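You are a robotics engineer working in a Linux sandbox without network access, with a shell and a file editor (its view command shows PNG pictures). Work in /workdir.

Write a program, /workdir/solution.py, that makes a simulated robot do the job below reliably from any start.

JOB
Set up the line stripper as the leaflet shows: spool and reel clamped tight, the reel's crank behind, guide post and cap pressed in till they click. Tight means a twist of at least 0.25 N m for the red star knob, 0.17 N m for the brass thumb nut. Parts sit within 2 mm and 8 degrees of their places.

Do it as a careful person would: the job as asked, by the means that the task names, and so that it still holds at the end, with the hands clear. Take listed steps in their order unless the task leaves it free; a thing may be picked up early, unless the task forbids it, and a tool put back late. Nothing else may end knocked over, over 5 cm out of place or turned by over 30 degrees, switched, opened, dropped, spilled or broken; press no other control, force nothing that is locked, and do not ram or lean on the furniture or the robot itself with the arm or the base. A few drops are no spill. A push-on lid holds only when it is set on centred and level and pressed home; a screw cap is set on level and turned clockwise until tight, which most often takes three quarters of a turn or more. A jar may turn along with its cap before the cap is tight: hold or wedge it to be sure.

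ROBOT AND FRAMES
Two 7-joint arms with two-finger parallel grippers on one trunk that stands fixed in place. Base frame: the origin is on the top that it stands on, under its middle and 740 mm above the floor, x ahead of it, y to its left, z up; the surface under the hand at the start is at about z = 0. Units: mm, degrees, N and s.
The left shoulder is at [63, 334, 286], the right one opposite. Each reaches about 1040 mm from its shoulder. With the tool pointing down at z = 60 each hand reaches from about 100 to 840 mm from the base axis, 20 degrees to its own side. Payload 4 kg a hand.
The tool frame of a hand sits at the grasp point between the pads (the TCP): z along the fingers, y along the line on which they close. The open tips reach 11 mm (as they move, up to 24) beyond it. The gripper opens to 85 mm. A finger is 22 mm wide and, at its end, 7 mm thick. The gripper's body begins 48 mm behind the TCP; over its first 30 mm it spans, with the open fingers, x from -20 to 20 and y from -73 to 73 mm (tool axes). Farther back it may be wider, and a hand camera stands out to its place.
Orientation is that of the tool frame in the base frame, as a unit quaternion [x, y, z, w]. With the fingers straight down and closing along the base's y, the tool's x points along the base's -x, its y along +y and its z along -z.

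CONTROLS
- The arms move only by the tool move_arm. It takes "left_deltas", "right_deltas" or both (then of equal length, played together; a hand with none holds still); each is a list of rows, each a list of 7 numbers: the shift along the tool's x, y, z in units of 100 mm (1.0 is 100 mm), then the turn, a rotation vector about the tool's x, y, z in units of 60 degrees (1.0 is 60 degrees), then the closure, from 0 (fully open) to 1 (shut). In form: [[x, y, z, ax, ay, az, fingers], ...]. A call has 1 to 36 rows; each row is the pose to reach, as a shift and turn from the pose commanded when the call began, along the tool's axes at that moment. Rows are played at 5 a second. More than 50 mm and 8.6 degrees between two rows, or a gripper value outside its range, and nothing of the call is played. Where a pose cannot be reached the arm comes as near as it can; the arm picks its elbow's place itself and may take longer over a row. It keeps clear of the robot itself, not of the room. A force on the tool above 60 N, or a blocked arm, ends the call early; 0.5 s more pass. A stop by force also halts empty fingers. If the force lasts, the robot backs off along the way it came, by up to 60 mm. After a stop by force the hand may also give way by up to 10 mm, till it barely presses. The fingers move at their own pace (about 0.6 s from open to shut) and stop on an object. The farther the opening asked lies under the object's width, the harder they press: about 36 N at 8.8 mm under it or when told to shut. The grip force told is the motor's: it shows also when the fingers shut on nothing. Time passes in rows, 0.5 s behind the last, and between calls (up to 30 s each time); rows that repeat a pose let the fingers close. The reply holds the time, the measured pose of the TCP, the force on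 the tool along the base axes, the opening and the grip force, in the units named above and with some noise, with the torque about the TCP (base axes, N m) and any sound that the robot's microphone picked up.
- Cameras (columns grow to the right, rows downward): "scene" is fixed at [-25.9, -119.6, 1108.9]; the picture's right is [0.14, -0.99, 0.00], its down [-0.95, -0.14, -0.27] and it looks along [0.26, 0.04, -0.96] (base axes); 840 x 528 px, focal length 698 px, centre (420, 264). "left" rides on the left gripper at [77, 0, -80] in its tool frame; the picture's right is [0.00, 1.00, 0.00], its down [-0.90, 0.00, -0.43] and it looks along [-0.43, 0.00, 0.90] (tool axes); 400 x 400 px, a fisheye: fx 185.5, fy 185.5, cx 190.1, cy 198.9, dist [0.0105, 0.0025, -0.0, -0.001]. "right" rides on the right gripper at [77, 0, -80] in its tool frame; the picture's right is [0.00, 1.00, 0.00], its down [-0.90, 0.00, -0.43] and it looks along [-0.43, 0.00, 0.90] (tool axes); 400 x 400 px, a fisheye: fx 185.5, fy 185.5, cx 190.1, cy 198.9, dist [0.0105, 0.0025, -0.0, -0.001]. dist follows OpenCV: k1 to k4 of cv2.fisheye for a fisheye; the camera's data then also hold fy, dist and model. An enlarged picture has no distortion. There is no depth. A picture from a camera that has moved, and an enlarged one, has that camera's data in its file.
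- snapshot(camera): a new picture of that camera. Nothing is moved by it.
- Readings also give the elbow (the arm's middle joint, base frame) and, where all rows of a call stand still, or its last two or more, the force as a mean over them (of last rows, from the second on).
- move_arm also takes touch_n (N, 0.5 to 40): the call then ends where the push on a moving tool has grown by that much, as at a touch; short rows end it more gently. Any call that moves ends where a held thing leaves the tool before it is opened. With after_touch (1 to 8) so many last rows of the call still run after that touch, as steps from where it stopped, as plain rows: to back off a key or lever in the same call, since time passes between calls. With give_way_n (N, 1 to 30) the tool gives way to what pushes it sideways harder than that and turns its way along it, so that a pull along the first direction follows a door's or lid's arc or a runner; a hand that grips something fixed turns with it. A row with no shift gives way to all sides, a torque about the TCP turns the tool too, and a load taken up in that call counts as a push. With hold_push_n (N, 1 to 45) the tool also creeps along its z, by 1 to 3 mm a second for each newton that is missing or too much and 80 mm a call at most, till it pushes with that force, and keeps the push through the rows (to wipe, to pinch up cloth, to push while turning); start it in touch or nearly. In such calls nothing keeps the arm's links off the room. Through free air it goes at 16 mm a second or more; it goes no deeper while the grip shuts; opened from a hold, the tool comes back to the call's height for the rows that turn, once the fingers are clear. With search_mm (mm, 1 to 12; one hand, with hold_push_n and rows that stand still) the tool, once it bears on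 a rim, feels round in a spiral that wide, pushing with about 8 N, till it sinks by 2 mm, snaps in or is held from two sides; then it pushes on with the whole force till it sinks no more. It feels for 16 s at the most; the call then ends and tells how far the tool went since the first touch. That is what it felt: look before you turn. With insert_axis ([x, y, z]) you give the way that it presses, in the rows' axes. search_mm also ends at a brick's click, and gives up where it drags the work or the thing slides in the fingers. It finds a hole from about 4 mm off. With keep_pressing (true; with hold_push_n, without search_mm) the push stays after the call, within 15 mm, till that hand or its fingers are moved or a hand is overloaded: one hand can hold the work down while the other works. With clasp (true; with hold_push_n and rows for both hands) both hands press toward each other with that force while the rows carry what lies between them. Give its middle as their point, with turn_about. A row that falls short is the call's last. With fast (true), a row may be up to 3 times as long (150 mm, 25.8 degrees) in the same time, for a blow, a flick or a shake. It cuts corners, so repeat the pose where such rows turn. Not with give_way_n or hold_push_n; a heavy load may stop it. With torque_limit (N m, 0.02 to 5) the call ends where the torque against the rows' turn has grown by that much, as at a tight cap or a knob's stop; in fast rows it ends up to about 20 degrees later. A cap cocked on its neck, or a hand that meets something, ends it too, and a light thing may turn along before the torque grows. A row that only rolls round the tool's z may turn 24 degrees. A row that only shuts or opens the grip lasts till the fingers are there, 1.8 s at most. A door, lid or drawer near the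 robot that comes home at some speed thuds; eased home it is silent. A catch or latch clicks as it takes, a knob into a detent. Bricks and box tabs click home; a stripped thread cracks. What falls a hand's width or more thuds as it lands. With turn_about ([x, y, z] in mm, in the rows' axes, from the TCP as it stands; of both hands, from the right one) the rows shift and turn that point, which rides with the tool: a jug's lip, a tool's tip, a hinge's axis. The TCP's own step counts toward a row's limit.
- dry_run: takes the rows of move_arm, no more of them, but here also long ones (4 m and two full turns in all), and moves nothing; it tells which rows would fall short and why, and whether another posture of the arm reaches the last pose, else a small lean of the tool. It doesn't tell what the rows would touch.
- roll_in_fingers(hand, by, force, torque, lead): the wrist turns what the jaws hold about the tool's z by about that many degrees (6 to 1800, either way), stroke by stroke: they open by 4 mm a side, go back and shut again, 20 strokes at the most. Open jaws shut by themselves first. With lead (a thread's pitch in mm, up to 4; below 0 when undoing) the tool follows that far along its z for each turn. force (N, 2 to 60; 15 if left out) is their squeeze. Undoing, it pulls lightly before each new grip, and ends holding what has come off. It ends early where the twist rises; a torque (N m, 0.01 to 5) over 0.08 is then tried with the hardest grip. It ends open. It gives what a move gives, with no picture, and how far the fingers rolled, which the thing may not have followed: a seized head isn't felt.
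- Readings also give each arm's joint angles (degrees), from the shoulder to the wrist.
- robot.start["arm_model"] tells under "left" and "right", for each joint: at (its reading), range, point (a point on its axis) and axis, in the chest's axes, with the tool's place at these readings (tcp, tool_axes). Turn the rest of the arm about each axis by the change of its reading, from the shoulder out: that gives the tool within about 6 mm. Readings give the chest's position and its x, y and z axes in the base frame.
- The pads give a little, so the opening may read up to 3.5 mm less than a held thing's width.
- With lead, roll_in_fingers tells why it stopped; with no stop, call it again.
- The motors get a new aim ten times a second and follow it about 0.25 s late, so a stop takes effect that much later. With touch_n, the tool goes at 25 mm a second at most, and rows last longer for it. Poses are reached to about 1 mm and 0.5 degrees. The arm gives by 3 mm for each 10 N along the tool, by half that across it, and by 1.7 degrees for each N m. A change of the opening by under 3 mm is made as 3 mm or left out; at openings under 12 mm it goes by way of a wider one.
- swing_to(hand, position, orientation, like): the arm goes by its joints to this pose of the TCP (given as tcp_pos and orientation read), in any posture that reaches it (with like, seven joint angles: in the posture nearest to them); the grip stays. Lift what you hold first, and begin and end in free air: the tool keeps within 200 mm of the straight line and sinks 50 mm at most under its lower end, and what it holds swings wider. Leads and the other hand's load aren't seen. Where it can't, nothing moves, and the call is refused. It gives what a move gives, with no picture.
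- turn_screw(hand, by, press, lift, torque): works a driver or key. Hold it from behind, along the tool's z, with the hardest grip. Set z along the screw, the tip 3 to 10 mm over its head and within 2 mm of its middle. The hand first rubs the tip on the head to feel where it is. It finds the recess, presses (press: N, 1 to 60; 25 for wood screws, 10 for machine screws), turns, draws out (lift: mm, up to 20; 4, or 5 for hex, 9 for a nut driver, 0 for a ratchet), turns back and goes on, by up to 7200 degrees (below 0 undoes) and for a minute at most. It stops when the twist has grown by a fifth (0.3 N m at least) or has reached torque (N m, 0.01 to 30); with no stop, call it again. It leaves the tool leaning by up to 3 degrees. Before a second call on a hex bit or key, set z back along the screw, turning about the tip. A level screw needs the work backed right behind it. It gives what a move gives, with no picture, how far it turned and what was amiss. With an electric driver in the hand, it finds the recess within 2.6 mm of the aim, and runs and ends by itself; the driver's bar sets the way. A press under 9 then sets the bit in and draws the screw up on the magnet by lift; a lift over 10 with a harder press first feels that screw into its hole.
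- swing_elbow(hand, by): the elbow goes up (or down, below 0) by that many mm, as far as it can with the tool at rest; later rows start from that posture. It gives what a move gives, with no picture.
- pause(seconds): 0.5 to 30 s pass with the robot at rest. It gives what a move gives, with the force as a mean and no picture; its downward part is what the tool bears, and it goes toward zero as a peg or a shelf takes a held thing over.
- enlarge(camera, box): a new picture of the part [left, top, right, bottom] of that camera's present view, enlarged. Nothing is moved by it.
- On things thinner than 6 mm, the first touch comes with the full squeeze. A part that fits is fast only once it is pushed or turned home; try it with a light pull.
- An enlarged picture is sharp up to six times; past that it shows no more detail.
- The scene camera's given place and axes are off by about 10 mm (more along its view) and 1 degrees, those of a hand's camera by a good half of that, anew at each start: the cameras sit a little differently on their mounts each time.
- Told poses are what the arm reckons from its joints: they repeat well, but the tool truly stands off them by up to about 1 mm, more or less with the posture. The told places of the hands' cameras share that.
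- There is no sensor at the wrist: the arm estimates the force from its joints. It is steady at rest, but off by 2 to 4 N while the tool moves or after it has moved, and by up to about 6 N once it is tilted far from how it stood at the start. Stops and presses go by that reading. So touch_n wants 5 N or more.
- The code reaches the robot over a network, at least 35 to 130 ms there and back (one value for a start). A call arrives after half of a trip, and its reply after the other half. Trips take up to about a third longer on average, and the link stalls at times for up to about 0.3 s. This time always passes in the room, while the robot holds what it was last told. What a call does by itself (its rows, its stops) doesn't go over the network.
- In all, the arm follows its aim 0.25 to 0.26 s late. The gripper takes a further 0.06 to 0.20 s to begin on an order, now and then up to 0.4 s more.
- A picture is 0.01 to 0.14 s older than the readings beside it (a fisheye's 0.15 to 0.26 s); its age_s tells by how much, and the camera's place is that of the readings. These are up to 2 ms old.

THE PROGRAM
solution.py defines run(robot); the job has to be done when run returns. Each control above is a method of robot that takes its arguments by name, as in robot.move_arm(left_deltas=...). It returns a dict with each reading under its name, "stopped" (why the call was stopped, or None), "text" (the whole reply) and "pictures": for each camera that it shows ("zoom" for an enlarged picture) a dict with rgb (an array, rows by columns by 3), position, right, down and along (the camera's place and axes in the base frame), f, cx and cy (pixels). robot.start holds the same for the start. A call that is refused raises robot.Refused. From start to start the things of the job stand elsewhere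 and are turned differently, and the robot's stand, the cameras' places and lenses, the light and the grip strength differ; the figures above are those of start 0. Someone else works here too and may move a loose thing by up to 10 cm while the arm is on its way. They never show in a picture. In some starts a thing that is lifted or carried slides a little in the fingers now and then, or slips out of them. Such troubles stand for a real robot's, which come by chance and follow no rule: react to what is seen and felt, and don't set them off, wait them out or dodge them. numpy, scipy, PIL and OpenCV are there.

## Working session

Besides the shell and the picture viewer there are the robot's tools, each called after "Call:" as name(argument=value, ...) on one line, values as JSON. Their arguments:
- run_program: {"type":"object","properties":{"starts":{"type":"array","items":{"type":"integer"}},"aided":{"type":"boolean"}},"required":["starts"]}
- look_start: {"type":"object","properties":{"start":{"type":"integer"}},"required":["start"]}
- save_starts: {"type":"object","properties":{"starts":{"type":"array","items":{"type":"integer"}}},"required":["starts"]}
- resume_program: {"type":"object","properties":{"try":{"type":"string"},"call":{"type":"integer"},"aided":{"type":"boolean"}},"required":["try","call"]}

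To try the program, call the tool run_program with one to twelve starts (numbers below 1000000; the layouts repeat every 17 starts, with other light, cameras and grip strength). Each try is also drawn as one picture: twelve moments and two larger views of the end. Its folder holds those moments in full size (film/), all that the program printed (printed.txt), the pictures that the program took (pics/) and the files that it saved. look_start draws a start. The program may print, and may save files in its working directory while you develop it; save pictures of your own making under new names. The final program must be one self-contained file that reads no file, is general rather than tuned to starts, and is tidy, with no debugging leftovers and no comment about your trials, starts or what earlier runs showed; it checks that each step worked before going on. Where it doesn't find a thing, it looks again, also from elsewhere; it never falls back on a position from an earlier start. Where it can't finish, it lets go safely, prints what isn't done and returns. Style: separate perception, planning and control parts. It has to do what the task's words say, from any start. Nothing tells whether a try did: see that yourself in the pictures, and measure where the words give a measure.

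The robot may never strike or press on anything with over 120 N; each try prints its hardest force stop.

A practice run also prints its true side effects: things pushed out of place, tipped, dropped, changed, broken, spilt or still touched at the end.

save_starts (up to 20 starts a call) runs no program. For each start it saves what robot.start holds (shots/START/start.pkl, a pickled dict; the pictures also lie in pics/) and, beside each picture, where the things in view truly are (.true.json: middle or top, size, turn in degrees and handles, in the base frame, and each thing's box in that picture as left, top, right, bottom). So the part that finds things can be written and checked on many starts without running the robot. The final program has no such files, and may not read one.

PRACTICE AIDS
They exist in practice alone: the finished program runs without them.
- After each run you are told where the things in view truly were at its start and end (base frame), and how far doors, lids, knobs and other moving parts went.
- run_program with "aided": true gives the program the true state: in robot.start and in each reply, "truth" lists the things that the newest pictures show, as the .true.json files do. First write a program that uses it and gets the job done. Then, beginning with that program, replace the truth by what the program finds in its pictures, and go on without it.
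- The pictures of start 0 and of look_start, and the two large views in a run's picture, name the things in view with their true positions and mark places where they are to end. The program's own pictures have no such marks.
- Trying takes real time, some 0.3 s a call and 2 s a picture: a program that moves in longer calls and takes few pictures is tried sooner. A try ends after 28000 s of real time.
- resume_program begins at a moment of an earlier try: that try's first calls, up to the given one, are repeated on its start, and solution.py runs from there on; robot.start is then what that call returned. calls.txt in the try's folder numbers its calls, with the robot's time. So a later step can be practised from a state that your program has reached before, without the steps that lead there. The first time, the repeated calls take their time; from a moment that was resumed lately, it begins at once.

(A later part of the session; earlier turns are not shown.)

```bash
cd /workdir && cat src/g_control.py src/h_job.py
```

```text
# ======================================================================================
# Control: the arms
# ======================================================================================

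ROWS_PER_CALL = 36
ROW_SHIFT, ROW_TURN, ROW_ROLL = 30.0, 8.0, 23.0
TOUCH = 7.0


class Trouble(Exception):
    """A step did not go as planned."""


class Dropped(Trouble):
    """The part has left the hand."""


def between(start, end, share):
    step = inverse(start) @ end
    return start @ twist(share * step[:3, 3], share * turn_of(step))


def paced(leg, row_shift):
    """The leg cut into rows, starting and ending gently."""
    steps = [inverse(a) @ b for a, b in zip(leg, leg[1:])]
    marks = np.cumsum([0] + [max(length(step[:3, 3]) / row_shift, length(turn_of(step)) / ROW_TURN) for step in steps])
    if marks[-1] < 1e-3:
        return []
    count = int(np.ceil(marks[-1] + 1.1))
    speeds = np.r_[0.5, np.ones(count - 2), 0.4]
    places = np.interp(np.cumsum(speeds) * marks[-1] / speeds.sum(), marks, np.arange(len(leg)))
    indices = np.minimum(places.astype(int), len(leg) - 2)
    return [between(leg[index], leg[index + 1], place - index) for index, place in zip(indices, places)]


class Arm:
    """An arm with its latest readings."""

    def __init__(self, robot, hand):
        self.robot, self.hand = robot, hand
        self.camera = Camera(robot, hand)
        self.opening = FULL_OPENING
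        self.load = None
        self.clicked = False
        self._read(robot.start)

    def _read(self, reply):
        def reading(name):
            return np.array(reply[f"{self.hand}_{name}"], float)

        self.tool = pose(reading("tcp_pos"))
        self.tool[:3, :3] = Rotation.from_quat(reading("orientation")).as_matrix()
        self.force, self.torque = reading("contact_force"), reading("torque")
        self.width = float(reading("width"))
        self.stopped = reply.get("stopped") or ""
        self.clicked |= any(sound in str(reply.get("heard")) for sound in ("snap", "click"))
        if self.load and ("left the tool" in self.stopped or self.width < self.load.width - 5):
            raise Dropped(f"the {self.load.part.kind.name} has slipped out")

    @property
    def solids(self):
        return arm_solids(self.hand, self.tool, self.width)

    def play(self, poses, origin=None, **options):
        """Goes through the poses, one a row. Tells whether it got to the end.
        The origin is the pose last asked for, where something has pushed the tool away from it."""
        origin = self.tool if origin is None else origin
        closure = float(np.clip(1 - self.opening / FULL_OPENING, 0, 1))
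        for first in range(0, len(poses), ROWS_PER_CALL):
            batch = poses[first:first + ROWS_PER_CALL]
            steps = [inverse(origin) @ tool for tool in batch]
            rows = [[*np.r_[step[:3, 3] / 100, turn_of(step) / 60].round(6).tolist(), closure] for step in steps]
            self._read(self.robot.move_arm(**{f"{self.hand}_deltas": rows}, **options))
            if self.stopped:
                return False
            origin = batch[-1]
        return True

    def rest(self, rows=2, **options):
        return self.play([self.tool] * rows, **options)

    def set_opening(self, opening, rows=1):
        self.opening = min(opening, FULL_OPENING)
        self.rest(rows)

    def follow(self, leg, row_shift=ROW_SHIFT):
        """Goes along the leg through free air."""
        if leg and not self.play(paced([self.tool, *leg], row_shift)):
            raise Trouble(f"the {self.hand} arm has met something")

    def feel(self, *stretches):
        """Goes to each pose at its pace, in mm a row, until it touches something. Tells whether it did."""
        rows = [self.tool]
        for goal, row_shift in stretches:
            rows += paced([rows[-1], goal], row_shift)
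        return not self.play(rows[1:], touch_n=TOUCH)

    def swing(self, goal, splits=2):
        """Goes to a pose by the joints, into the posture with the elbow up."""
        joints, side = joints_of(self.hand, goal), SIDES[self.hand]
        like = np.insert(joints, 2, 0) * (-side, 1, 1, 1, side, 1, side)
        try:
            self._read(self.robot.swing_to(hand=self.hand, position=goal[:3, 3].tolist(), like=like.tolist(),
                                           orientation=Rotation.from_matrix(goal[:3, :3]).as_quat().tolist()))
        except self.robot.Refused as refusal:
            if not splits:
                raise Trouble(f"the {self.hand} arm cannot get there: {refusal}") from refusal
            for stop in (tool_at(self.hand, (joints_of(self.hand, self.tool) + joints) / 2), goal):
                self.swing(stop, splits - 1)
        if self.stopped:
            raise Trouble(f"the {self.hand} arm has met something")


class Rig:
    """Both arms. One works while the other is parked."""

    def __init__(self, robot, world):
        self.world = world
        self.arms = {hand: Arm(robot, hand) for hand in SIDES}
        self.arm = self.arms["left"]

    @property
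    def solids(self):
        return joined(arm.solids for arm in self.arms.values())

    def spread_out(self):
        """Parks both arms from where they are, high above everything."""
        for hand, arm in self.arms.items():
            arm.swing(parking(hand, self.world))

    def use(self, hand):
        if hand != self.arm.hand:
            self.park()
            self.arm = self.arms[hand]
        return self.arm

    def park(self):
        self.go(parking(self.arm.hand, self.world))

    def go(self, goal):
        arm = self.arm
        space = Space(arm.hand, self.world.without(arm.load and arm.load.part))
        routes = space.routes(arm.tool, goal, arm.width, arm.load)
        if not routes:
            raise Trouble(f"the {arm.hand} arm has no free way")
        for route in routes:
            arm.follow(route.up[1:])
            for stop in route.across:
                arm.swing(stop)
            arm.follow(route.down[1:], 15)


# ======================================================================================
# Control: working in contact
# ======================================================================================

def reach_down(arm, tool):
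    """Brings the open hand along its fingers to the pose."""
    if arm.feel((backed(tool, 40), 5), (backed(tool, 8), 4), (tool, 2)):
        short = apply(inverse(arm.tool), tool[:3, 3])[2]
        arm.follow([backed(arm.tool, 3)])
        if short > 2.5:
            raise Trouble("the fingers have landed on something")
    elif length(arm.tool[:3, 3] - tool[:3, 3]) > 2.5:
        raise Trouble("the hand has fallen short")
    else:
        arm.play([tool])


def grip(arm, transfer):
    tool = transfer.part.frame @ transfer.grasp
    reach_down(arm, tool)
    offset = apply(inverse(arm.tool), tool[:3, 3]) * (1, 0, 1)
    arm.set_opening(0, rows=2)
    if not -4 < arm.width - transfer.width < 2.5:
        raise Trouble(f"the fingers have missed the {transfer.part.kind.name}")
    arm.load = Load(transfer.part, shifted(inverse(transfer.grasp), offset), arm.width)


def let_go(arm):
    """Opens the hand, notes where the part was left, and draws back."""
    load, arm.load = arm.load, None
    load.part.frame = arm.tool @ load.in_tool
    arm.set_opening(load.width + RELEASE_GAP, rows=2)
    arm.follow([backed(arm.tool, HOVER)], 15)


def lower(arm, goal, entry):
    """Lowers the held part toward the goal until it bears on something. Tells how far above it that was."""
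    tool = goal @ inverse(arm.load.in_tool)
    above = arm.tool[2, 3] - tool[2, 3]
    stretches = [(entry + 5, 4), (max(entry - 28, 5), 1.5), (5, 4), (-8, 1.2)]
    arm.feel(*((shifted(tool, UP * height), pace) for height, pace in stretches if height < above))
    return arm.tool[2, 3] - tool[2, 3]


def ease(arm, by=2.0):
    arm.play([shifted(arm.tool, UP * by)])


def insert(arm, goal, entry):
    """Lowers the held part onto its seat. Where it catches on a rim, it feels round for the way."""
    kind = arm.load.part.kind
    for turn in (0, 4, -8, 0):
        if lower(arm, goal, entry) < 2.5:
            return
        ease(arm)
        if kind.shape.period == 90:
            arm.play([turned_about(arm.tool, goal[:3, 3], turn)])
        arm.rest(hold_push_n=8, search_mm=4, insert_axis=(-arm.tool[2, :3]).tolist())
        ease(arm)
        found = arm.tool @ arm.load.in_tool
        goal = shifted(found, UP * (goal[2, 3] - found[2, 3]))
    raise Trouble(f"the {kind.name} does not go onto its seat")


def press_home(arm, tool):
    """Presses with the shut fingers, harder and harder, until it clicks. Tells whether it did."""
    arm.rest()
    unloaded = arm.force[2]
    if not arm.feel((shifted(tool, UP * 5), 5), (shifted(tool, -UP * 9), 1.2)):
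        raise Trouble("there is nothing to press")
    for _ in range(14):
        push = arm.force[2] - unloaded
        if arm.clicked or push > 51:
            break
        arm.play([shifted(arm.tool, -UP * (2.0 if push < 40 else 1.0))] * 3)
    arm.play(paced([arm.tool, shifted(arm.tool, UP * 45)], 8))
    return arm.clicked


def screw_rows(tool, axis, start, end, lead, row_turn):
    """Poses of the tool turned clockwise about a vertical axis from one angle to another, following the thread."""
    if tilt_of(tool) < 179.9 or length((axis - tool[:3, 3])[:2]) > 0.05:
        row_turn = min(row_turn, ROW_TURN)
    angles = np.linspace(start, end, int(np.ceil(abs(end - start) / row_turn)) + 1)[1:]
    return [shifted(turned_about(tool, axis, -angle), -UP * lead * angle / 360) for angle in angles]


def start_thread(arm, axis, turn):
    """Gives the held part its first turn under a light push. Tells whether it then stands a light pull."""
    arm.play(screw_rows(arm.tool, axis, 0, turn, arm.load.part.kind.lead, ROW_TURN), torque_limit=0.6)
    height = arm.tool[2, 3]
    arm.play([shifted(arm.tool, UP * rise) for rise in (2, 4, 5, 5)])
    risen = arm.tool[2, 3] - height
    arm.play([shifted(arm.tool, -UP * drop) for drop in (2, 4, 4)])
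    return risen < 2.0


def tighten(arm, kind, axis, strokes, free_turn):
    """Screws a part down stroke by stroke, slowly once the free turn is used up. Tells the twist reached."""
    angle, total, twists = 0.0, 0.0, [0.0]
    reach_down(arm, strokes.start)
    aim = strokes.start
    while total < free_turn + 1500 and max(twists) < 1.5 * kind.tight and sum(t > 0.6 * kind.tight for t in twists) < 3:
        arm.opening = 0
        rows = screw_rows(strokes.start, axis, angle, strokes.sweep, kind.lead, ROW_ROLL if total < free_turn else 5.5)
        if arm.play([aim, *rows, rows[-1]], aim, torque_limit=0.5):
            turned, aim = strokes.sweep - angle, rows[-1]
        else:
            turned, aim = (yaw_of(aim @ inverse(arm.tool)) + 90) % 360 - 90, arm.tool
        held = arm.torque[2]
        arm.set_opening(strokes.opening)
        twists.append(held - arm.torque[2])
        angle, total = angle + turned, total + max(turned, 30)
        back = (angle + 1) % kind.shape.period - 1 if kind.shape.period else 0.0
        rows = screw_rows(strokes.start, axis, angle + 0.1, back, kind.lead, ROW_ROLL)
        if not arm.play(rows, aim):
            raise Trouble("the hand has met something while turning back")
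        angle, aim = back, rows[-1]
    arm.follow([backed(arm.tool, HOVER)], 15)
    return max(twists)

# ======================================================================================
# The job: looking round
# ======================================================================================

SURVEY_POINTS = ((-155, 450), (145, 450), (145, 150), (-155, 150))    # in the stripper's frame, for the left hand
SEARCH_ORDER = (REEL, SPOOL, POST, KNOB, CAP, PLATE, DISC, CLAMP, NUT, ROLLER)


class Lookout:
    """Moves the cameras about, and keeps the world up to date."""

    def __init__(self, rig):
        self.rig, self.world = rig, rig.world

    def survey(self):
        """Calibrates the cameras and finds the stripper, the furniture and the parts."""
        rig, world, views = self.rig, self.world, []
        rig.spread_out()
        for hand in SIDES:
            camera = rig.use(hand).camera
            own = camera.wide(rig.solids)
            for tool in calibration_poses(hand):
                rig.go(tool)
                own += camera.wide(rig.solids)
            camera.balance = white_balance(own)
            views += own
        rig.park()
        calibrate(views)
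        stripper = find_stripper(views)
        if stripper.score < POSSIBLE:
            raise Trouble("the stripper is not to be seen")
        world.things = [Thing(STRIPPER, stripper.frame), Thing(UNSEEN, stripper.frame)]
        world.things.append(Thing(LEAFLET, find_leaflet(stripper.frame, views, TRUNK + world.stripper.solids).frame))
        rig.spread_out()
        views += self._sweep((0, 0, 0))
        calibrate(views)
        world.things = [Thing(STRIPPER, find_stripper(views).frame)]
        world.things.append(Thing(LEAFLET, find_leaflet(world.stripper.frame, views, world.screens).frame))
        world.things += [Thing(board.shape, board.frame) for board in find_boards(self._bench, views, world.screens)]
        for any_attitude, kind in itertools.product((False, True), SEARCH_ORDER):
            count = self.missing(kind)
            fits = find_parts(kind, count + 2, self._bench, views, world, any_attitude)[:count] if count else []
            world.things += [Thing(kind.shape, found.frame, kind) for found in fits if found.score >= SURE]
        for kind in SEARCH_ORDER:
            self._follow_up(kind, self._bench, views)

    @property
    def _bench(self):
        return apply(self.world.stripper.frame, BENCH)

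    def missing(self, kind):
        return sum(other is kind for other, _ in STEPS) - sum(thing.kind is kind for thing in self.world.things)

    def _sweep(self, offset):
        """Wide views of the whole bench."""
        views = []
        for hand in sorted(SIDES, key=lambda hand: hand != self.rig.arm.hand):
            for x, y in SURVEY_POINTS[::-1]:
                point = apply(self.world.stripper.frame, (x, y * SIDES[hand], 0)) + offset
                if self._go_to_see(point, 100, 430, [hand], TRUNK):
                    views += self.rig.arm.camera.wide(self.rig.solids)
        return views

    def _go_to_see(self, point, radius, distance, hands, screens, eyes=()):
        """Brings the camera of one of these hands to where it sees the point. Tells whether it could."""
        rig = self.rig
        options = {hand: viewpoint(Space(hand, self.world), screens, point, radius, distance, rig.arms[hand].tool, eyes)
                   for hand in hands}
        for hand in sorted(hands, key=lambda hand: options[hand][0] + 8 * (hand != rig.arm.hand)):
            if options[hand][1] is not None:
                rig.use(hand)
                try:
                    rig.go(options[hand][1])
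                    return True
                except Trouble as trouble:
                    print(trouble)
        return False

    def _views_of(self, part, count):
        """Close views of a part from different sides."""
        rig, radius, views = self.rig, part.shape.radius, []
        screens = self.world.without(part).screens
        point = part.middle + UP * (part.solids.tops.max() - part.middle[2]) / 2
        for _ in range(count):
            if self._go_to_see(point, 0.8 * radius, 200 + radius, SIDES, screens, [view.eye for view in views]):
                views.append(rig.arm.camera.close(rig.arm.tool, part.middle, radius + 20, rig.solids))
        return views

    def _follow_up(self, kind, area, views):
        """Takes a close look at each place where these views may show a missing part."""
        for found in find_parts(kind, 4, area, views, self.world, True)[:4] if self.missing(kind) else []:
            if self.missing(kind) and found.score >= POSSIBLE:
                part = Thing(kind.shape, found.frame, kind)
                self.world.things.append(part)
                try:
                    closer = self._views_of(part, 3)
                finally:
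                    self.world.things.remove(part)
                found = refit(kind, part.frame, closer, self.world)
                if found.score >= SURE:
                    self.world.things.append(Thing(kind.shape, found.frame, kind))

    def search(self, kind, around=None):
        """Looks for a missing part: round the point where it was last, then all over the bench."""
        wanted = self.missing(kind) - 1
        if around is not None:
            views, around = [], around * (1, 1, 0)
            for _ in range(3):
                if self._go_to_see(around, 100, 400, SIDES, TRUNK, [view.eye for view in views[::2]]):
                    views += self.rig.arm.camera.wide(self.rig.solids)
            self._follow_up(kind, np.clip([around - 250, around + 250], *self._bench), views)
        views = []
        for offset in ((40, 50, 0), (-60, -60, 0)):
            if self.missing(kind) > wanted:
                views += self._sweep(offset)
                self._follow_up(kind, self._bench, views)

    def lose(self, part):
        self.world.things.remove(part)
        self.search(part.kind, part.middle)

    def inspect(self, part):
        """Measures where the part lies, and gives the views. If it is gone, it is searched for."""
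        views = self._views_of(part, 2)
        found = refit(part.kind, part.frame, views, self.world.without(part))
        if found.score < LIKELY:
            self.lose(part)
            raise Trouble(f"the {part.kind.name} was no longer in its place")
        part.frame = found.frame
        return views

    def confirm(self, part, views):
        """A last look from over the part, just before the hand goes down."""
        rig, world = self.rig, self.world.without(part)
        view = rig.arm.camera.close(rig.arm.tool, part.middle, part.shape.radius + 12, rig.solids)
        found = fit(part.shape, part.frame, [view], world.screens, 3, LEVEL_MOVES)
        if found.score < 0.3 or length(found.middle - part.middle) > 3:
            return False
        part.frame = levelled(fit(part.shape, part.frame, views + [view], world.screens, 2), views + [view], world).frame
        return True

    def look_in_hand(self):
        """Follows how the held part has moved in the fingers since the last such look."""
        arm, load = self.rig.arm, self.rig.arm.load
        shape = load.part.shape
        view = arm.camera.close(arm.tool, apply(arm.tool @ load.in_tool, shape.middle), shape.radius + 10, self.rig.solids)
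        expected = load.seen.frame if load.seen else load.in_tool
        seen = fit_in_hand(shape, expected, arm.tool, view, self.world.without(load.part).screens)
        if seen.score >= LIKELY:
            load.in_tool = slid(load, seen)
            load.seen = seen


def slid(load, seen):
    """The pose of a held part after a look at it. The first look counts only where it clearly differs
    from the plan; later ones count by how they differ from the one before."""
    before = load.seen or Fit(seen.shape, load.in_tool)
    shift, turn = (seen.middle - before.middle) * (1, 0, 1), turn_of(seen.frame @ inverse(before.frame))
    sight = unit(before.middle - CAMERA_PLACE)
    if load.seen:
        shift *= length(np.cross(shift, sight)) > 0.3 or length(shift) > 2
    else:
        shift -= sight * shift[2] / sight[2]
        shift *= np.interp(length(shift), (1, 2), (0.4, 1))
    turn *= length(turn) > 1.5 + 30 / seen.shape.radius
    middle = apply(load.in_tool, seen.shape.middle)
    return twist(middle + shift, turn) @ pose(-middle) @ load.in_tool


# ======================================================================================
# The job: the leaflet's steps
# ======================================================================================

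ATTEMPTS = 10


def misfit(part, seat):
    """How far the part is off its seat: sideways, upward and in its attitude."""
    shape, local = part.shape, inverse(seat) @ part.frame
    offset = apply(local, shape.middle) - shape.middle
    if part.kind.reversible and local[2, 2] < 0:
        local = local @ pose(roll=180)
    return length(offset[:2]), offset[2], max(tilt_of(local), abs(wrap(yaw_of(local), shape.period or 1e-6)))


def sits(part, seat, raised=0.0):
    aside, above, angle = misfit(part, seat)
    return aside < 2.5 and -4 < above < raised + 2.5 and angle < 7


class Fitter:
    def __init__(self, robot):
        self.world = World()
        self.rig = Rig(robot, self.world)
        self.lookout = Lookout(self.rig)

    def work(self):
        """Does the steps in their order. Gives the names of the parts that are not fitted."""
        self.lookout.survey()
        for number, (kind, seat) in enumerate(STEPS):
            if not self._do_step(kind, self.world.stripper.frame @ seat):
                return [kind.name for kind, _ in STEPS[number:]]
            print(f"The {kind.name} is fitted.")
        return []

    def _do_step(self, kind, seat):
        for _ in range(ATTEMPTS):
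            try:
                self._free_hand()
                if self._advance(kind, seat):
                    return True
            except Trouble as trouble:
                print(f"Trying again: {trouble}.")
        return False

    def _advance(self, kind, seat):
        """Does the next thing that the step needs. Tells whether the step is complete."""
        world, lookout = self.world, self.lookout
        if not world.loose(kind):
            lookout.search(kind)
        if not world.loose(kind):
            raise Trouble(f"no {kind.name} is to be seen")
        part = min(world.loose(kind), key=lambda part: length(part.middle - seat[:3, 3]) + 100 * len(part.missed))
        for other in list(hindrances(world, part, seat)):
            self._clear_away(other)
        views = lookout.inspect(part)
        if sits(part, seat, raised=kind.stays_up + 1):
            part.fitted = self._fasten(part, seat)
            return part.fitted
        transfer = TransferPlanner(world, part).to(seat_target(kind, seat)) or set_aside(world, part, seat)
        if transfer:
            self._carry_out(transfer, views)
        elif not any(self._clear_away(other) for other in crowders(world, part)):
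            raise Trouble(f"there is no way to take the {kind.name}")
        return False

    def _clear_away(self, part):
        views = self.lookout.inspect(part)
        transfer = set_aside(self.world, part)
        if transfer:
            self._carry_out(transfer, views)
        return bool(transfer)

    def _carry_out(self, transfer, views):
        self._take(transfer, views)
        self._put(transfer.goal, transfer.target)

    def _take(self, transfer, views):
        part, arm = transfer.part, self.rig.use(transfer.hand)
        tool = part.frame @ transfer.grasp
        missed, part.missed = part.missed, (*part.missed, tool)
        arm.set_opening(transfer.opening)
        self.rig.go(backed(tool, HOVER))
        if not self.lookout.confirm(part, views):
            raise Trouble(f"the {part.kind.name} is not where it was")
        try:
            grip(arm, transfer)
        except Trouble:
            arm.set_opening(transfer.opening)
            arm.follow([backed(tool, HOVER)], 15)
            raise
        part.missed = missed
        self.lookout.look_in_hand()
        arm.follow([shifted(arm.tool, UP * 25)], 8)

    def _put(self, goal, target):
        arm = self.rig.arm
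        self.rig.go(shifted(goal, UP * (target.entry + 20)) @ inverse(arm.load.in_tool))
        self.lookout.look_in_hand()
        arm.follow([shifted(goal, UP * (target.entry + 10)) @ inverse(arm.load.in_tool)], 6)
        arm.clicked = False
        if target.entry:
            insert(arm, goal, target.entry)
        else:
            lower(arm, goal, 0)
        ease(arm)
        if target.turn:
            print("thread holds", start_thread(arm, (arm.tool @ arm.load.in_tool)[:3, 3], target.turn))
        self.clicked = arm.clicked
        let_go(arm)

    def _free_hand(self):
        """After a trouble: sets down what the hand still holds, or looks for what it has lost."""
        arm = self.rig.arm
        if not arm.load:
            return
        load, part = arm.load, arm.load.part
        part.frame = arm.tool @ load.in_tool
        try:
            arm.rest()
            goal, target = plan_set_down(self.world, arm.hand, arm.tool, load)
            self._put(goal, target)
        except Dropped:
            arm.load, part.frame = None, arm.tool @ load.in_tool
            arm.set_opening(load.width + RELEASE_GAP)
            arm.follow([drawn_in(arm.hand, shifted(arm.tool, UP * 60))], 15)
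            self.lookout.lose(part)

    def _fasten(self, part, seat):
        """Presses or screws a part home that lies on its seat. Tells whether it is fast."""
        kind, rig = part.kind, self.rig
        if kind.clicks and not self.clicked:
            hand, tool = plan_press(self.world, part, seat, rig.arm.hand, rig.arm.tool)
            arm = rig.use(hand)
            arm.set_opening(0)
            rig.go(shifted(tool, UP * 25))
            arm.clicked = False
            return press_home(arm, tool)
        if kind.lead:
            strokes = plan_strokes(self.world, part, seat, rig.arm.hand)
            if not strokes:
                raise Trouble(f"there is no room to turn the {kind.name}")
            arm = rig.use(strokes.hand)
            arm.set_opening(strokes.opening)
            rig.go(backed(strokes.start, HOVER))
            free_turn = 360 * (min(misfit(part, seat)[1], kind.stays_up) - 1.5) / kind.lead - strokes.sweep
            reached = tighten(arm, kind, seat[:3, 3], strokes, free_turn)
            print(f"The {kind.name} has taken a twist of {reached:.2f} N m.")
            part.frame = seat @ pose(yaw=yaw_of(arm.tool @ FINGERS_DOWN))
            self.lookout.inspect(part)
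            return sits(part, seat)
        return True


def run(robot):
    fitter = Fitter(robot)
    undone = fitter.work()
    fitter.rig.park()
    print(f"Not done: {', '.join(undone)}." if undone else "The stripper is set up.")
```

```bash
cd /workdir && cat src/c_cameras.py src/d_finding.py
```

```text
# ======================================================================================
# Perception: cameras and their calibration
# ======================================================================================

CAMERA_PLACE = np.array([77.0, 0.0, -80.0])
WIDE_TILES = ((-0.45, -0.35, 0.5), (0.45, -0.35, 0.5))    # middle and half width, on the plane at depth 1
# The ranges of the logarithms of red over green, of blue over green and of lightness.
COLOURS = {"white": ((-0.06, 0.06), (-0.06, 0.09), (-0.9, 1)), "cream": ((-0.05, 0.08), (-0.3, -0.06), (-1.3, 1)),
           "black": ((-0.075, 0.12), (-0.15, 0.13), (-9, -0.5)), "steel": ((-0.06, 0.12), (-0.17, 0.08), (-1.6, 1)),
           "brass": ((0.0, 0.6), (-9, -0.46), (-9, 1)), "wood": ((0.09, 0.32), (-0.5, -0.18), (-9, 1)),
           "red": ((0.38, 9), (-0.25, 0.2), (-9, 1)), "blue": ((-9, -0.26), (0.35, 9), (-9, 1)),
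           "green": ((-9, -0.35), (-9, -0.15), (-9, 1))}


class Camera:
    """A hand's camera. Its correction is how it truly sits, seen from where it is told to sit."""

    def __init__(self, robot, hand):
        self.robot, self.hand = robot, hand
        self.lens = robot.snapshot(camera=hand)["pictures"][hand]
        self.correction = pose()
        self.balance = np.ones(3)

    def _pixels(self, spots):
        lens = self.lens
        matrix = np.array([[lens["f"], 0, lens["cx"]], [0, lens["fy"], lens["cy"]], [0, 0, 1.0]])
        return cv2.fisheye.distortPoints(spots[None], matrix, np.array(lens["dist"], float))[0]

    def _enlarge(self, across, down, half, screen):
        spots = np.array([across, down]) + half * np.array([(-1.0, 0), (1, 0), (0, -1), (0, 1)])
        pixels = np.clip(self._pixels(spots), 0, len(self.lens["rgb"]))
        reply = self.robot.enlarge(camera=self.hand, box=[*pixels.min(axis=0).tolist(), *pixels.max(axis=0).tolist()])
        return View(reply["pictures"]["zoom"], self, screen)

    def wide(self, screen):
        return [self._enlarge(*tile, screen) for tile in WIDE_TILES]

    def close(self, tool, point, radius, screen):
        mount = pose(CAMERA_PLACE, pitch=-25.5) @ pose(yaw=90) @ self.correction
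        sight = apply(inverse(tool @ mount), point)
        half = np.clip(radius * length(sight) / sight[2] ** 2, 0.17, 0.7)
        return self._enlarge(*(sight[:2] / sight[2]), half, screen)


class View:
    """An enlarged picture. Its screen is the part of the robot that may have been in the way."""

    def __init__(self, picture, camera, screen):
        self.rgb = np.ascontiguousarray(picture["rgb"], np.uint8)
        self.camera = camera
        self.screen = screen.only(screen.distances(picture["position"])[:, 0] > 15)
        self.told = pose(picture["position"])
        axes = np.transpose([picture["right"], picture["down"], picture["along"]])
        self.told[:3, :3] = Rotation.from_matrix(axes).as_matrix()
        self.focal = picture["f"]
        self.centre = np.array([picture["cx"], picture["cy"]]) - 0.25
        self.size = np.array(self.rgb.shape[1::-1])
        self._edge_fields = {}

    @property
    def frame(self):
        return self.told @ self.camera.correction

    @property
    def eye(self):
        return self.frame[:3, 3]

    def project(self, points):
        local = apply(inverse(self.frame), points)
        return local[..., :2] / np.maximum(local[..., 2:], 1.0) * self.focal + self.centre

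    def sights(self, pixels):
        """The lines of sight through these pixels, in the camera's axes."""
        flat = (np.reshape(pixels, (-1, 2)) - self.centre) / self.focal
        return unit(np.c_[flat, np.ones(len(flat))])

    def shows(self, pixels, border=2):
        return ((pixels > border) & (pixels < self.size - 1 - border)).all(axis=-1)

    def scale(self, point):
        """Pixels for each millimetre at that point."""
        return self.focal / max(apply(inverse(self.frame), point)[2], 1.0)

    def screens_before(self, point, radius, screens):
        return (screens + self.screen).near(np.linspace(point, self.eye, 14), radius + 20)

    def visible(self, samples, screens):
        samples = samples.facing(self.eye)
        samples = samples.only(self.shows(self.project(samples.points)))
        return samples.only(~screens.hide(self.eye, samples.points))

    @cached_property
    def shades(self):
        """The picture on a scale on which edges count alike in light and shadow."""
        return cv2.GaussianBlur(np.log(self.rgb + np.float32(24)), (0, 0), 0.6 + self.focal / 2500)

    @cached_property
    def tints(self):
        red, green, blue = cv2.split(np.log(cv2.GaussianBlur(np.float32(self.rgb * self.camera.balance), (0, 0), 1) + 8))
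        return cv2.merge([red - green, blue - green, green - np.float32(np.log(255))])

    def mask(self, colour):
        lows, highs = np.array(COLOURS[colour], float).T.copy()
        return np.float32(cv2.inRange(self.tints, lows, highs) > 0)

    def edge_field(self, shrink):
        """The picture's edges at a smaller size: for each pixel, a vector at twice their angle."""
        if shrink not in self._edge_fields:
            small = cv2.resize(self.shades, None, fx=1 / shrink, fy=1 / shrink, interpolation=cv2.INTER_AREA)
            x, y = cv2.Sobel(small, -1, 1, 0, scale=1 / 8), cv2.Sobel(small, -1, 0, 1, scale=1 / 8)
            xx, xy, yy = ((a * b).sum(axis=-1) for a, b in ((x, x), (x, y), (y, y)))
            field = np.dstack([xx - yy, 2 * xy]) / (xx + yy + 0.09 ** 2)[..., None]
            self._edge_fields[shrink] = cv2.GaussianBlur(field, (0, 0), 0.7)
        return self._edge_fields[shrink]

    @cached_property
    def features(self):
        sift = cv2.SIFT_create(nfeatures=500, contrastThreshold=0.015, enable_precise_upscale=True)
        spots, looks = sift.detectAndCompute(cv2.cvtColor(self.rgb, cv2.COLOR_RGB2GRAY), None)
        return self.sights([spot.pt for spot in spots]), looks


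def matched_sights(views):
    """Rows of: two views' numbers, and their two lines of sight to the same spot."""
    matches = []
    for (i, first), (j, second) in itertools.combinations(enumerate(views), 2):
        (sights, looks), (other_sights, other_looks) = first.features, second.features
        if 30 < length(first.eye - second.eye) < 450 and min(len(sights), len(other_sights)) > 1:
            matches += [(i, j, *sights[best.queryIdx], *other_sights[best.trainIdx])
                        for best, rival in cv2.BFMatcher().knnMatch(looks, other_looks, k=2)
                        if best.distance < 0.7 * rival.distance]
    return np.array(matches)


def calibrate(views):
    """Corrects the cameras' mounts so that lines of sight to the same spot meet."""
    cameras = list(dict.fromkeys(view.camera for view in views))
    owners = [cameras.index(view.camera) for view in views]
    told = np.array([view.told for view in views])

    def misses(values, matches):
        frames = told @ np.array([twist(six[:3], six[3:]) for six in values.reshape(-1, 6)])[owners]
        first, second = frames[matches[:, 0].astype(int)], frames[matches[:, 1].astype(int)]
        a = np.einsum("nij,nj->ni", first[:, :3, :3], matches[:, 2:5])
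        b = np.einsum("nij,nj->ni", second[:, :3, :3], matches[:, 5:8])
        normal, base = np.cross(a, b), second[:, :3, 3] - first[:, :3, 3]
        sine = length(normal) + 1e-9
        ranges = np.array([(np.cross(base, sight) * normal).sum(axis=1) for sight in (b, a)]) / sine ** 2
        in_pixels = (base * normal).sum(axis=1) / sine / length(ranges.T) * views[0].focal
        return in_pixels, (sine > 0.12) & (ranges > 170).all(axis=0) & (ranges < 900).all(axis=0)

    def errors(values, matches, scale):
        miss = misses(values, matches)[0]
        return np.r_[np.sign(miss) * scale * np.sqrt(np.log1p((miss / scale) ** 2)), 0.02 * values]

    values, matches = np.zeros(6 * len(cameras)), matched_sights(views)
    miss, plausible = misses(values, matches)
    matches = matches[plausible & (np.abs(miss) < 20)]
    for scale in (4, 1.5, 0.5, 0.3):
        values = least_squares(errors, values, args=(matches, scale), x_scale="jac", max_nfev=15).x
    for camera, six in zip(cameras, values.reshape(-1, 6)):
        camera.correction = twist(six[:3], six[3:])


def white_balance(views):
    """The gains that make the brightest things in the views, white paper and white paint, neutral."""
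    pixels = np.concatenate([cv2.resize(view.rgb, (80, 80), interpolation=cv2.INTER_AREA) for view in views])
    pixels = pixels[pixels.max(axis=-1) < 248].astype(float)
    brightest = pixels[pixels.min(axis=1) >= np.percentile(pixels.min(axis=1), 92)]
    return np.median(brightest[:, 1:2] / brightest, axis=0)

# ======================================================================================
# Perception: fitting shapes to pictures
# ======================================================================================


def sample(image, pixels):
    pixels = np.ascontiguousarray(pixels, np.float32)
    return cv2.remap(image, pixels, None, cv2.INTER_LINEAR, borderMode=cv2.BORDER_REPLICATE)


def outline(view, edges):
    """Where the edges lie in the picture, and which way is across them."""
    pixels = view.project(edges.points)
    along = unit(view.project(edges.points + 0.1 * edges.tangents) - pixels)
    return pixels, along[:, ::-1] * (-1, 1)


def edge_evidence(view, edges, pivot, reach):
    """For each edge sample: the places across it, in mm, of the three clearest edges within the reach;
    how clear they are; and how far the sample moves for each shift and turn about the pivot."""
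    pixels, across = outline(view, edges)
    scale = view.scale(pivot)
    count = int(reach * scale) + 4
    steps = np.arange(-count, count + 1)
    lines = pixels[:, None] + steps[:, None] * across[:, None]
    sideways = across[:, None, ::-1] * (1, -1) * max(1.0, 0.4 * scale)
    profiles = sum(sample(view.shades, lines + shift * sideways) for shift in (-1, 0, 1)) / 3
    slope = length(np.gradient(profiles, axis=1))
    before, here, after = slope[:, :-2], slope[:, 1:-1], slope[:, 2:]
    peaks = np.where((here > before) & (here >= after), here, 0)
    places = steps[1:-1] + np.clip((after - before) / (4 * here - 2 * before - 2 * after + 1e-9), -0.5, 0.5)
    clearest = np.argsort(-peaks, axis=1)[:, :3]
    places, peaks = (np.take_along_axis(values, clearest, axis=1) for values in (places, peaks))
    moves = np.stack([((view.project(edges.points + axis) - pixels) * across).sum(axis=1) for axis in np.eye(3)], 1)
    turns = np.radians(np.cross(edges.points - pivot, moves))
    return (places / scale, peaks ** 2 / (peaks ** 2 + 0.05 ** 2), np.c_[moves, turns] / scale,
            np.full(len(pixels), np.hypot(0.3, 0.5 / scale)))


def colour_match(shape, frame, view, screens):
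    """How well the shape's colour fills its outline and ends there, and what share of the shape shows."""
    front = shape.skin.at_most(300).moved(frame).facing(view.eye)
    front = front.only(~shape.solids.moved(frame).hide(view.eye, front.points))
    skin = view.visible(front, screens)
    weights = (unit(view.eye - skin.points) * skin.first).sum(axis=1)
    if len(weights) < 3:
        return 0.0, 1e-9
    pixels, ways = view.project(apply(frame, shape.edges.points)), heading(np.arange(0, 360, 20))[:, :2]
    around = pixels[(pixels @ ways.T).argmax(axis=0)] + ways * (2 + 1.5 * view.scale(frame[:3, 3]))
    mask = view.mask(shape.colour)
    inside = np.average(sample(mask, [view.project(skin.points)])[0], weights=weights)
    return min(1.0, 0.25 + inside) * (1 - 0.25 * sample(mask, [around]).mean()), len(weights) / len(front.points)


@dataclass
class Fit:
    shape: Shape
    frame: np.ndarray
    score: float = 0.0          # how far the pictures bear out the shape's edges and colour, from 0 to 1

    @property
    def middle(self):
        return apply(self.frame, self.shape.middle)

    def __lt__(self, other):
        return self.score < other.score


def fit(shape, frame, views, screens, slack, doubt=(30, 30, 30, 20, 20, 20), axes=np.eye(3)):
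    """Moves a shape by about the slack at most, until its edges lie on those of the pictures.

    The doubt tells how far it may be expected to shift along and turn about the given axes.
    """
    to_axes = np.kron(np.eye(2), axes.T)
    stiffness = to_axes.T @ np.diag(8.0 / np.square(doubt)) @ to_axes
    screens = [view.screens_before(apply(frame, shape.middle), shape.radius, screens) for view in views]
    total, samples = np.zeros(6), shape.edges.at_most(1200)
    for width in slack * np.array([0.6, 0.3, 0.12, 0, 0]):
        pivot, solids, edges = apply(frame, shape.middle), shape.solids.moved(frame), samples.moved(frame)
        seen = [(view, view.visible(edges, solids + others)) for view, others in zip(views, screens)]
        evidence = [edge_evidence(view, part, pivot, 2 * width + 0.6) for view, part in seen if len(part.points) > 8]
        if not evidence:
            return Fit(shape, frame)
        places, clearness, motion, noise = (np.concatenate(field) for field in zip(*evidence))
        step = np.zeros(6)
        for share in (1, 1, 0.8, 0.65, 0.5):
            blur = np.hypot(share * width, noise)
            votes = clearness * np.exp(-0.5 * ((places - (motion @ step)[:, None]) / blur[:, None]) ** 2)
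            support = votes.sum(axis=1)
            aims = (votes * places).sum(axis=1) / (support + 1e-9)
            weighted = motion.T * support / (support + 0.4) / blur ** 2
            step = np.linalg.solve(weighted @ motion + stiffness, weighted @ aims - stiffness @ total)
        total += step
        frame = twist(pivot + step[:3], step[3:]) @ pose(-pivot) @ frame
    matches, shares = zip(*(colour_match(shape, frame, *pair) for pair in zip(views, screens)))
    in_sight = min(1.0, 1.7 * max(shares))
    return Fit(shape, frame, float(votes.max(axis=1).mean() * np.average(matches, weights=shares) * in_sight))


# ======================================================================================
# Perception: searching for things
# ======================================================================================

LEVELS = (10, 12, 22, 28, 56)       # the heights of the faces on which a part may lie
CLEAR, SURE, LIKELY, POSSIBLE = 0.55, 0.45, 0.35, 0.15     # scores of a fit
LEVEL_MOVES = (30, 30, 0.01, 0.001, 0.001, 20)
ASKEW = [pose(yaw=yaw) for yaw in range(-16, 17, 2)]


def best_views(views, points, screens, count):
    """Some views that show these points well, from different sides."""
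    middle = points.mean(axis=0)
    worth = {}
    for view in views:
        shown = points[view.shows(view.project(points))]
        if len(shown):
            before = view.screens_before(middle, length(points - middle).max(), screens)
            worth[view] = (np.sum(~before.hide(view.eye, shown)) / len(points)) ** 2 * view.scale(middle) ** 0.5
    chosen = []
    while len(chosen) < count and max(worth.values(), default=0) > 0:
        chosen.append(max(worth, key=worth.get))
        sight = chosen[-1].eye - middle
        worth = {view: value * min(1, 0.5 + angle_between(view.eye - middle, sight) / 50)
                 for view, value in worth.items() if view not in chosen}
    return chosen


def scan(shape, attitudes, spots, views, screens, pitch):
    """Tries the shape in each attitude at each spot: its heart over the spot, its lowest point level with it.
    Gives the best placing for each attitude."""
    middle = np.append(spots[:, :2].mean(axis=0), spots[:, 2].max())
    edges = shape.edges.at_most(250 + 20 * len(shape.solids.frames))
    screens = [view.screens_before(middle, 1.5 * shape.radius, screens) for view in views]
    placings = []
    for attitude in attitudes:
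        frame = shifted(attitude, middle - (*apply(attitude, shape.heart)[:2], shape.lowest(attitude)))
        heart, solids, moved = apply(frame, shape.heart), shape.solids.moved(frame), edges.moved(frame)
        scores, count = np.zeros(len(spots)), 10
        for view, others in zip(views, screens):
            pixels, across = outline(view, view.visible(moved, solids + others))
            if len(pixels):
                shrink = max(1, round(pitch * view.scale(heart) / 2))
                shifts = view.project(heart + spots - middle) - view.project(heart)
                field = sample(view.edge_field(shrink), (pixels + 0.5) / shrink - 0.5 + shifts[:, None] / shrink)
                doubled = np.c_[across[:, 0] ** 2 - across[:, 1] ** 2, 2 * across[:, 0] * across[:, 1]]
                scores += field.reshape(len(spots), -1) @ np.float32(doubled.ravel())
                count += len(pixels)
        placings.append(Fit(shape, shifted(frame, spots[scores.argmax()] - middle), scores.max() / count))
    return sorted(placings, reverse=True)


def search_pitch(shape):
    return float(np.clip(shape.radius / 12, 2, 6))


def upright_attitudes(shape):
    step = np.degrees(1.6 * search_pitch(shape) / shape.radius) * (3 if shape.period == 90 else 1)
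    return [pose(yaw=yaw) for yaw in spread(shape.period / 2, step)]


def tilted_attitudes(kind):
    spins = {0: (0,), 60: (0, 20, 40), 90: (0, 30, 60), 180: (0, 90), 360: QUARTERS}[kind.shape.period]
    step = np.degrees(2 * search_pitch(kind.shape) / kind.shape.radius)
    return [pose(yaw=yaw, pitch=tilt) @ pose(yaw=spin)
            for tilt in range(15, 91 if kind.reversible else 181, 15) for spin in spins
            for yaw in spread(180, step / (np.sin(np.radians(tilt)) + 0.02 if kind.shape.period in (0, 90) else 1))]


def coloured_patches(shape, area, views, screens, ground=Solids(), height=None):
    """Patches of spots within the area (two corners) where the shape's colour shows, the clearest first."""
    pitch, size = search_pitch(shape), length(shape.skin.points - shape.heart).mean()
    xs, ys = (np.arange(low, high, 2 * pitch) for low, high in zip(area[0][:2], area[1][:2]))
    floor = grid(xs, ys, [0])
    floor[:, 2] = ground.heights(floor, LEVELS)
    points = floor + UP * (height or shape.skin.points[:, 2].max())
    sightings = []
    for view in views:
        pixels = view.project(points)
        shown = np.flatnonzero(view.shows(pixels))
        columns, rows = pixels[shown].round().astype(int).T
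        sightings.append((shown, view.mask(shape.colour)[rows, columns]))
    shown, votes = (np.concatenate(field) for field in zip(*sightings))
    share = np.bincount(shown, votes, len(points)) / (np.bincount(shown, None, len(points)) + 0.3)
    share[share < 0.2] = 0
    voted = np.flatnonzero(share)
    share[voted] *= ~screens.hide(points[voted] + UP * 300, points[voted] + UP * 5)
    share, around = (cv2.GaussianBlur(share.reshape(len(xs), -1), (0, 0), blur * size / pitch) for blur in (0.25, 0.8))
    peak = cv2.dilate(share, np.ones((2 * int(0.5 * size / pitch) + 1,) * 2))
    share = np.where((share > 0.1) & (share > 0.8 * peak), np.maximum(share - around, 0) + 0.1 * share, 0).ravel()
    patches = []
    while share.any():
        within = length((floor - floor[share.argmax()])[:, :2]) < 10 + 0.36 * shape.radius
        share[within] = 0
        levels = set(floor[within, 2]) - {0, 10, 12} | ({0, 5.5, 11} if floor[within, 2].min() < 15 else set())
        offsets = grid(spread(pitch, pitch), spread(pitch, pitch), sorted(levels) if len(ground.frames) else [0])
        patches.append((floor[within, None] * (1, 1, 0) + offsets).reshape(-1, 3))
    return patches


def settle(shape, attitudes, spots, views, screens, tries=2, doubt=(30, 30, 30, 20, 20, 20)):
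    """The best fit of the shape that starts from one of these attitudes and spots."""
    pitch = search_pitch(shape)
    return max(fit(shape, placing.frame, views, screens, 1.6 * pitch, doubt)
               for placing in scan(shape, attitudes, spots, views, screens, pitch)[:tries])


def find_flat(shape, attitudes, patches, views, screens):
    """Fits of a large thing that stands flat on the table, the best first."""
    fits = []
    for spots in patches:
        nominal = spots.mean(axis=0) + shape.edges.at_most(60).points - shape.heart * (1, 1, 0) + UP * 15
        fits.append(settle(shape, attitudes, spots, best_views(views, nominal, screens, 7), screens, doubt=LEVEL_MOVES))
    return sorted(fits, reverse=True)


def find_stripper(views):
    patches = coloured_patches(STRIPPER, ((0, -600), (750, 750)), views, TRUNK)[:3]
    return max(find_flat(STRIPPER, ASKEW, patches, views, TRUNK), default=Fit(STRIPPER, pose()))


def find_leaflet(stripper, views, screens):
    spots = apply(stripper, grid(np.arange(230, 330, 6), np.arange(-200, 200, 6), [4]))
    return find_flat(LEAFLET, ASKEW, [spots], views, screens)[0]


def find_boards(area, views, screens):
    boards = []
    for shape, count in ((WIDE_BOARD, 2), (NARROW_BOARD, 1)):
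        taken = joined(box(125, 100, (0, 60)).moved(board.frame) for board in boards)
        patches = coloured_patches(shape, area, views, screens + taken)[:3 * count]
        boards += distinct(find_flat(shape, upright_attitudes(shape), patches, views, screens))[:count]
    return boards


def distinct(fits):
    """The fits without those that lie within a better one."""
    kept = []
    for found in sorted(fits, reverse=True):
        if all(other.shape.solids.moved(other.frame).distance(found.middle)[0] > 3 for other in kept):
            kept.append(found)
    return kept


def resting(found, screens):
    """The fit, marked down if it sinks into the table or into another thing."""
    points = apply(found.frame, found.shape.edges.points[::3])
    depth = -min(screens.near(found.middle, found.shape.radius).distance(points).min(), points[:, 2].min())
    return Fit(found.shape, found.frame, found.score * float(np.interp(depth, (2.5, 6), (1, 0.3))))


def either_way(kind, found, views, screens):
    """The better of this fit and of the same turned over or, for the reel, turned round."""
    shape = kind.shape
    flips = [pose(yaw=180)] if kind is REEL else [] if kind.reversible else [pose(roll=180)]
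    turned = [fit(shape, found.frame @ pose(shape.heart) @ flip @ pose(-shape.heart), views, screens, 3)
              for flip in flips]
    return max(resting(option, screens) for option in [found] + turned)


def place_part(kind, spots, views, screens, any_attitude):
    """The best fit of a part at these spots."""
    shape = kind.shape
    options = [settle(shape, upright_attitudes(shape), spots, views, screens, tries=2 if shape.period else 1)]
    if any_attitude:
        options.append(settle(shape, tilted_attitudes(kind), spots, views, screens, tries=3))
    return either_way(kind, max(options, key=lambda option: resting(option, screens)), views, screens)


def find_parts(kind, count, area, views, world, any_attitude):
    """Fits for that many of the likeliest places of such a part in the area, the most certain first."""
    shape, screens, places = kind.shape, world.screens, []
    for spots in coloured_patches(shape, area, views, screens, world.ground)[:150]:
        nominal = spots.mean(axis=0) + shape.radius * 0.8 * heading(np.arange(0, 360, 45)) + UP * (shape.middle[2] + 12)
        chosen = best_views(views, nominal, screens, 4)
        placing = scan(shape, upright_attitudes(shape), spots, chosen[:2], screens, search_pitch(shape))[0]
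        places.append((resting(placing, screens).score + placing.score, spots, chosen))
    likeliest = sorted(range(len(places)), key=lambda number: -places[number][0])[:count]
    if any_attitude:
        likeliest = {*likeliest, *range(min(count, len(places)))}
    fits = [place_part(kind, *places[number][1:], screens, any_attitude) for number in likeliest]
    for board in world.things:
        if kind is POST and board.shape is NARROW_BOARD:
            frame = board.frame @ pose(POST_HOLDER)
            chosen = best_views(views, apply(frame, grid([0], [0], [30, 70, 100])), screens, 4)
            fits.append(fit(shape, frame, chosen, screens, 4))
    return distinct(fits)


def refit(kind, frame, views, world):
    """The pose of a part that lies about there, from close views."""
    shape, screens = kind.shape, world.screens
    found = either_way(kind, fit(shape, frame, views, screens, 4), views, screens)
    if found.score < CLEAR:
        offsets = spread(8 + 0.3 * shape.radius, search_pitch(shape))
        spots = grid(offsets, offsets, (-6, 0, 6)) + (*apply(frame, shape.heart)[:2], shape.lowest(frame))
        found = max(found, place_part(kind, spots, views, screens, True))
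    return levelled(found, views, world)


def levelled(found, views, world):
    """A part that lies very nearly flat on a known face lies on it exactly."""
    shape, frame = found.shape, found.frame
    lean = lean_of(frame[:3, 2] * np.sign(frame[2, 2]))
    if length(lean) > 2.5 + 40 / shape.radius:
        return found
    frame = twist(found.middle, -lean) @ pose(-found.middle) @ frame
    under = world.ground.heights(apply(frame, shape.edges.at_most(20).points), LEVELS)
    gap = min(shape.lowest(frame) - under, key=abs)
    if abs(gap) > 3:
        return found
    flat = fit(shape, shifted(frame, -UP * gap), views, world.screens, 1.5, LEVEL_MOVES)
    return Fit(shape, flat.frame, found.score)


def fit_in_hand(shape, in_tool, tool, view, screens):
    """How a held part lies in the tool frame. The jaws let it slide along the pads and turn between them."""
    doubt = (20, 0.5, 20, 0.3, 15, 5)
    found = fit(shape, tool @ in_tool, [view], screens, 2.5, doubt, tool[:3, :3])
    if found.score < SURE:
        found = max(found, *(fit(shape, tool @ shifted(in_tool, slide), [view], screens, 4, doubt, tool[:3, :3])
                             for slide in grid((-4, 0, 4), [0], (-4, 0, 4, 8))))
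    return Fit(shape, inverse(tool) @ found.frame, found.score)
```

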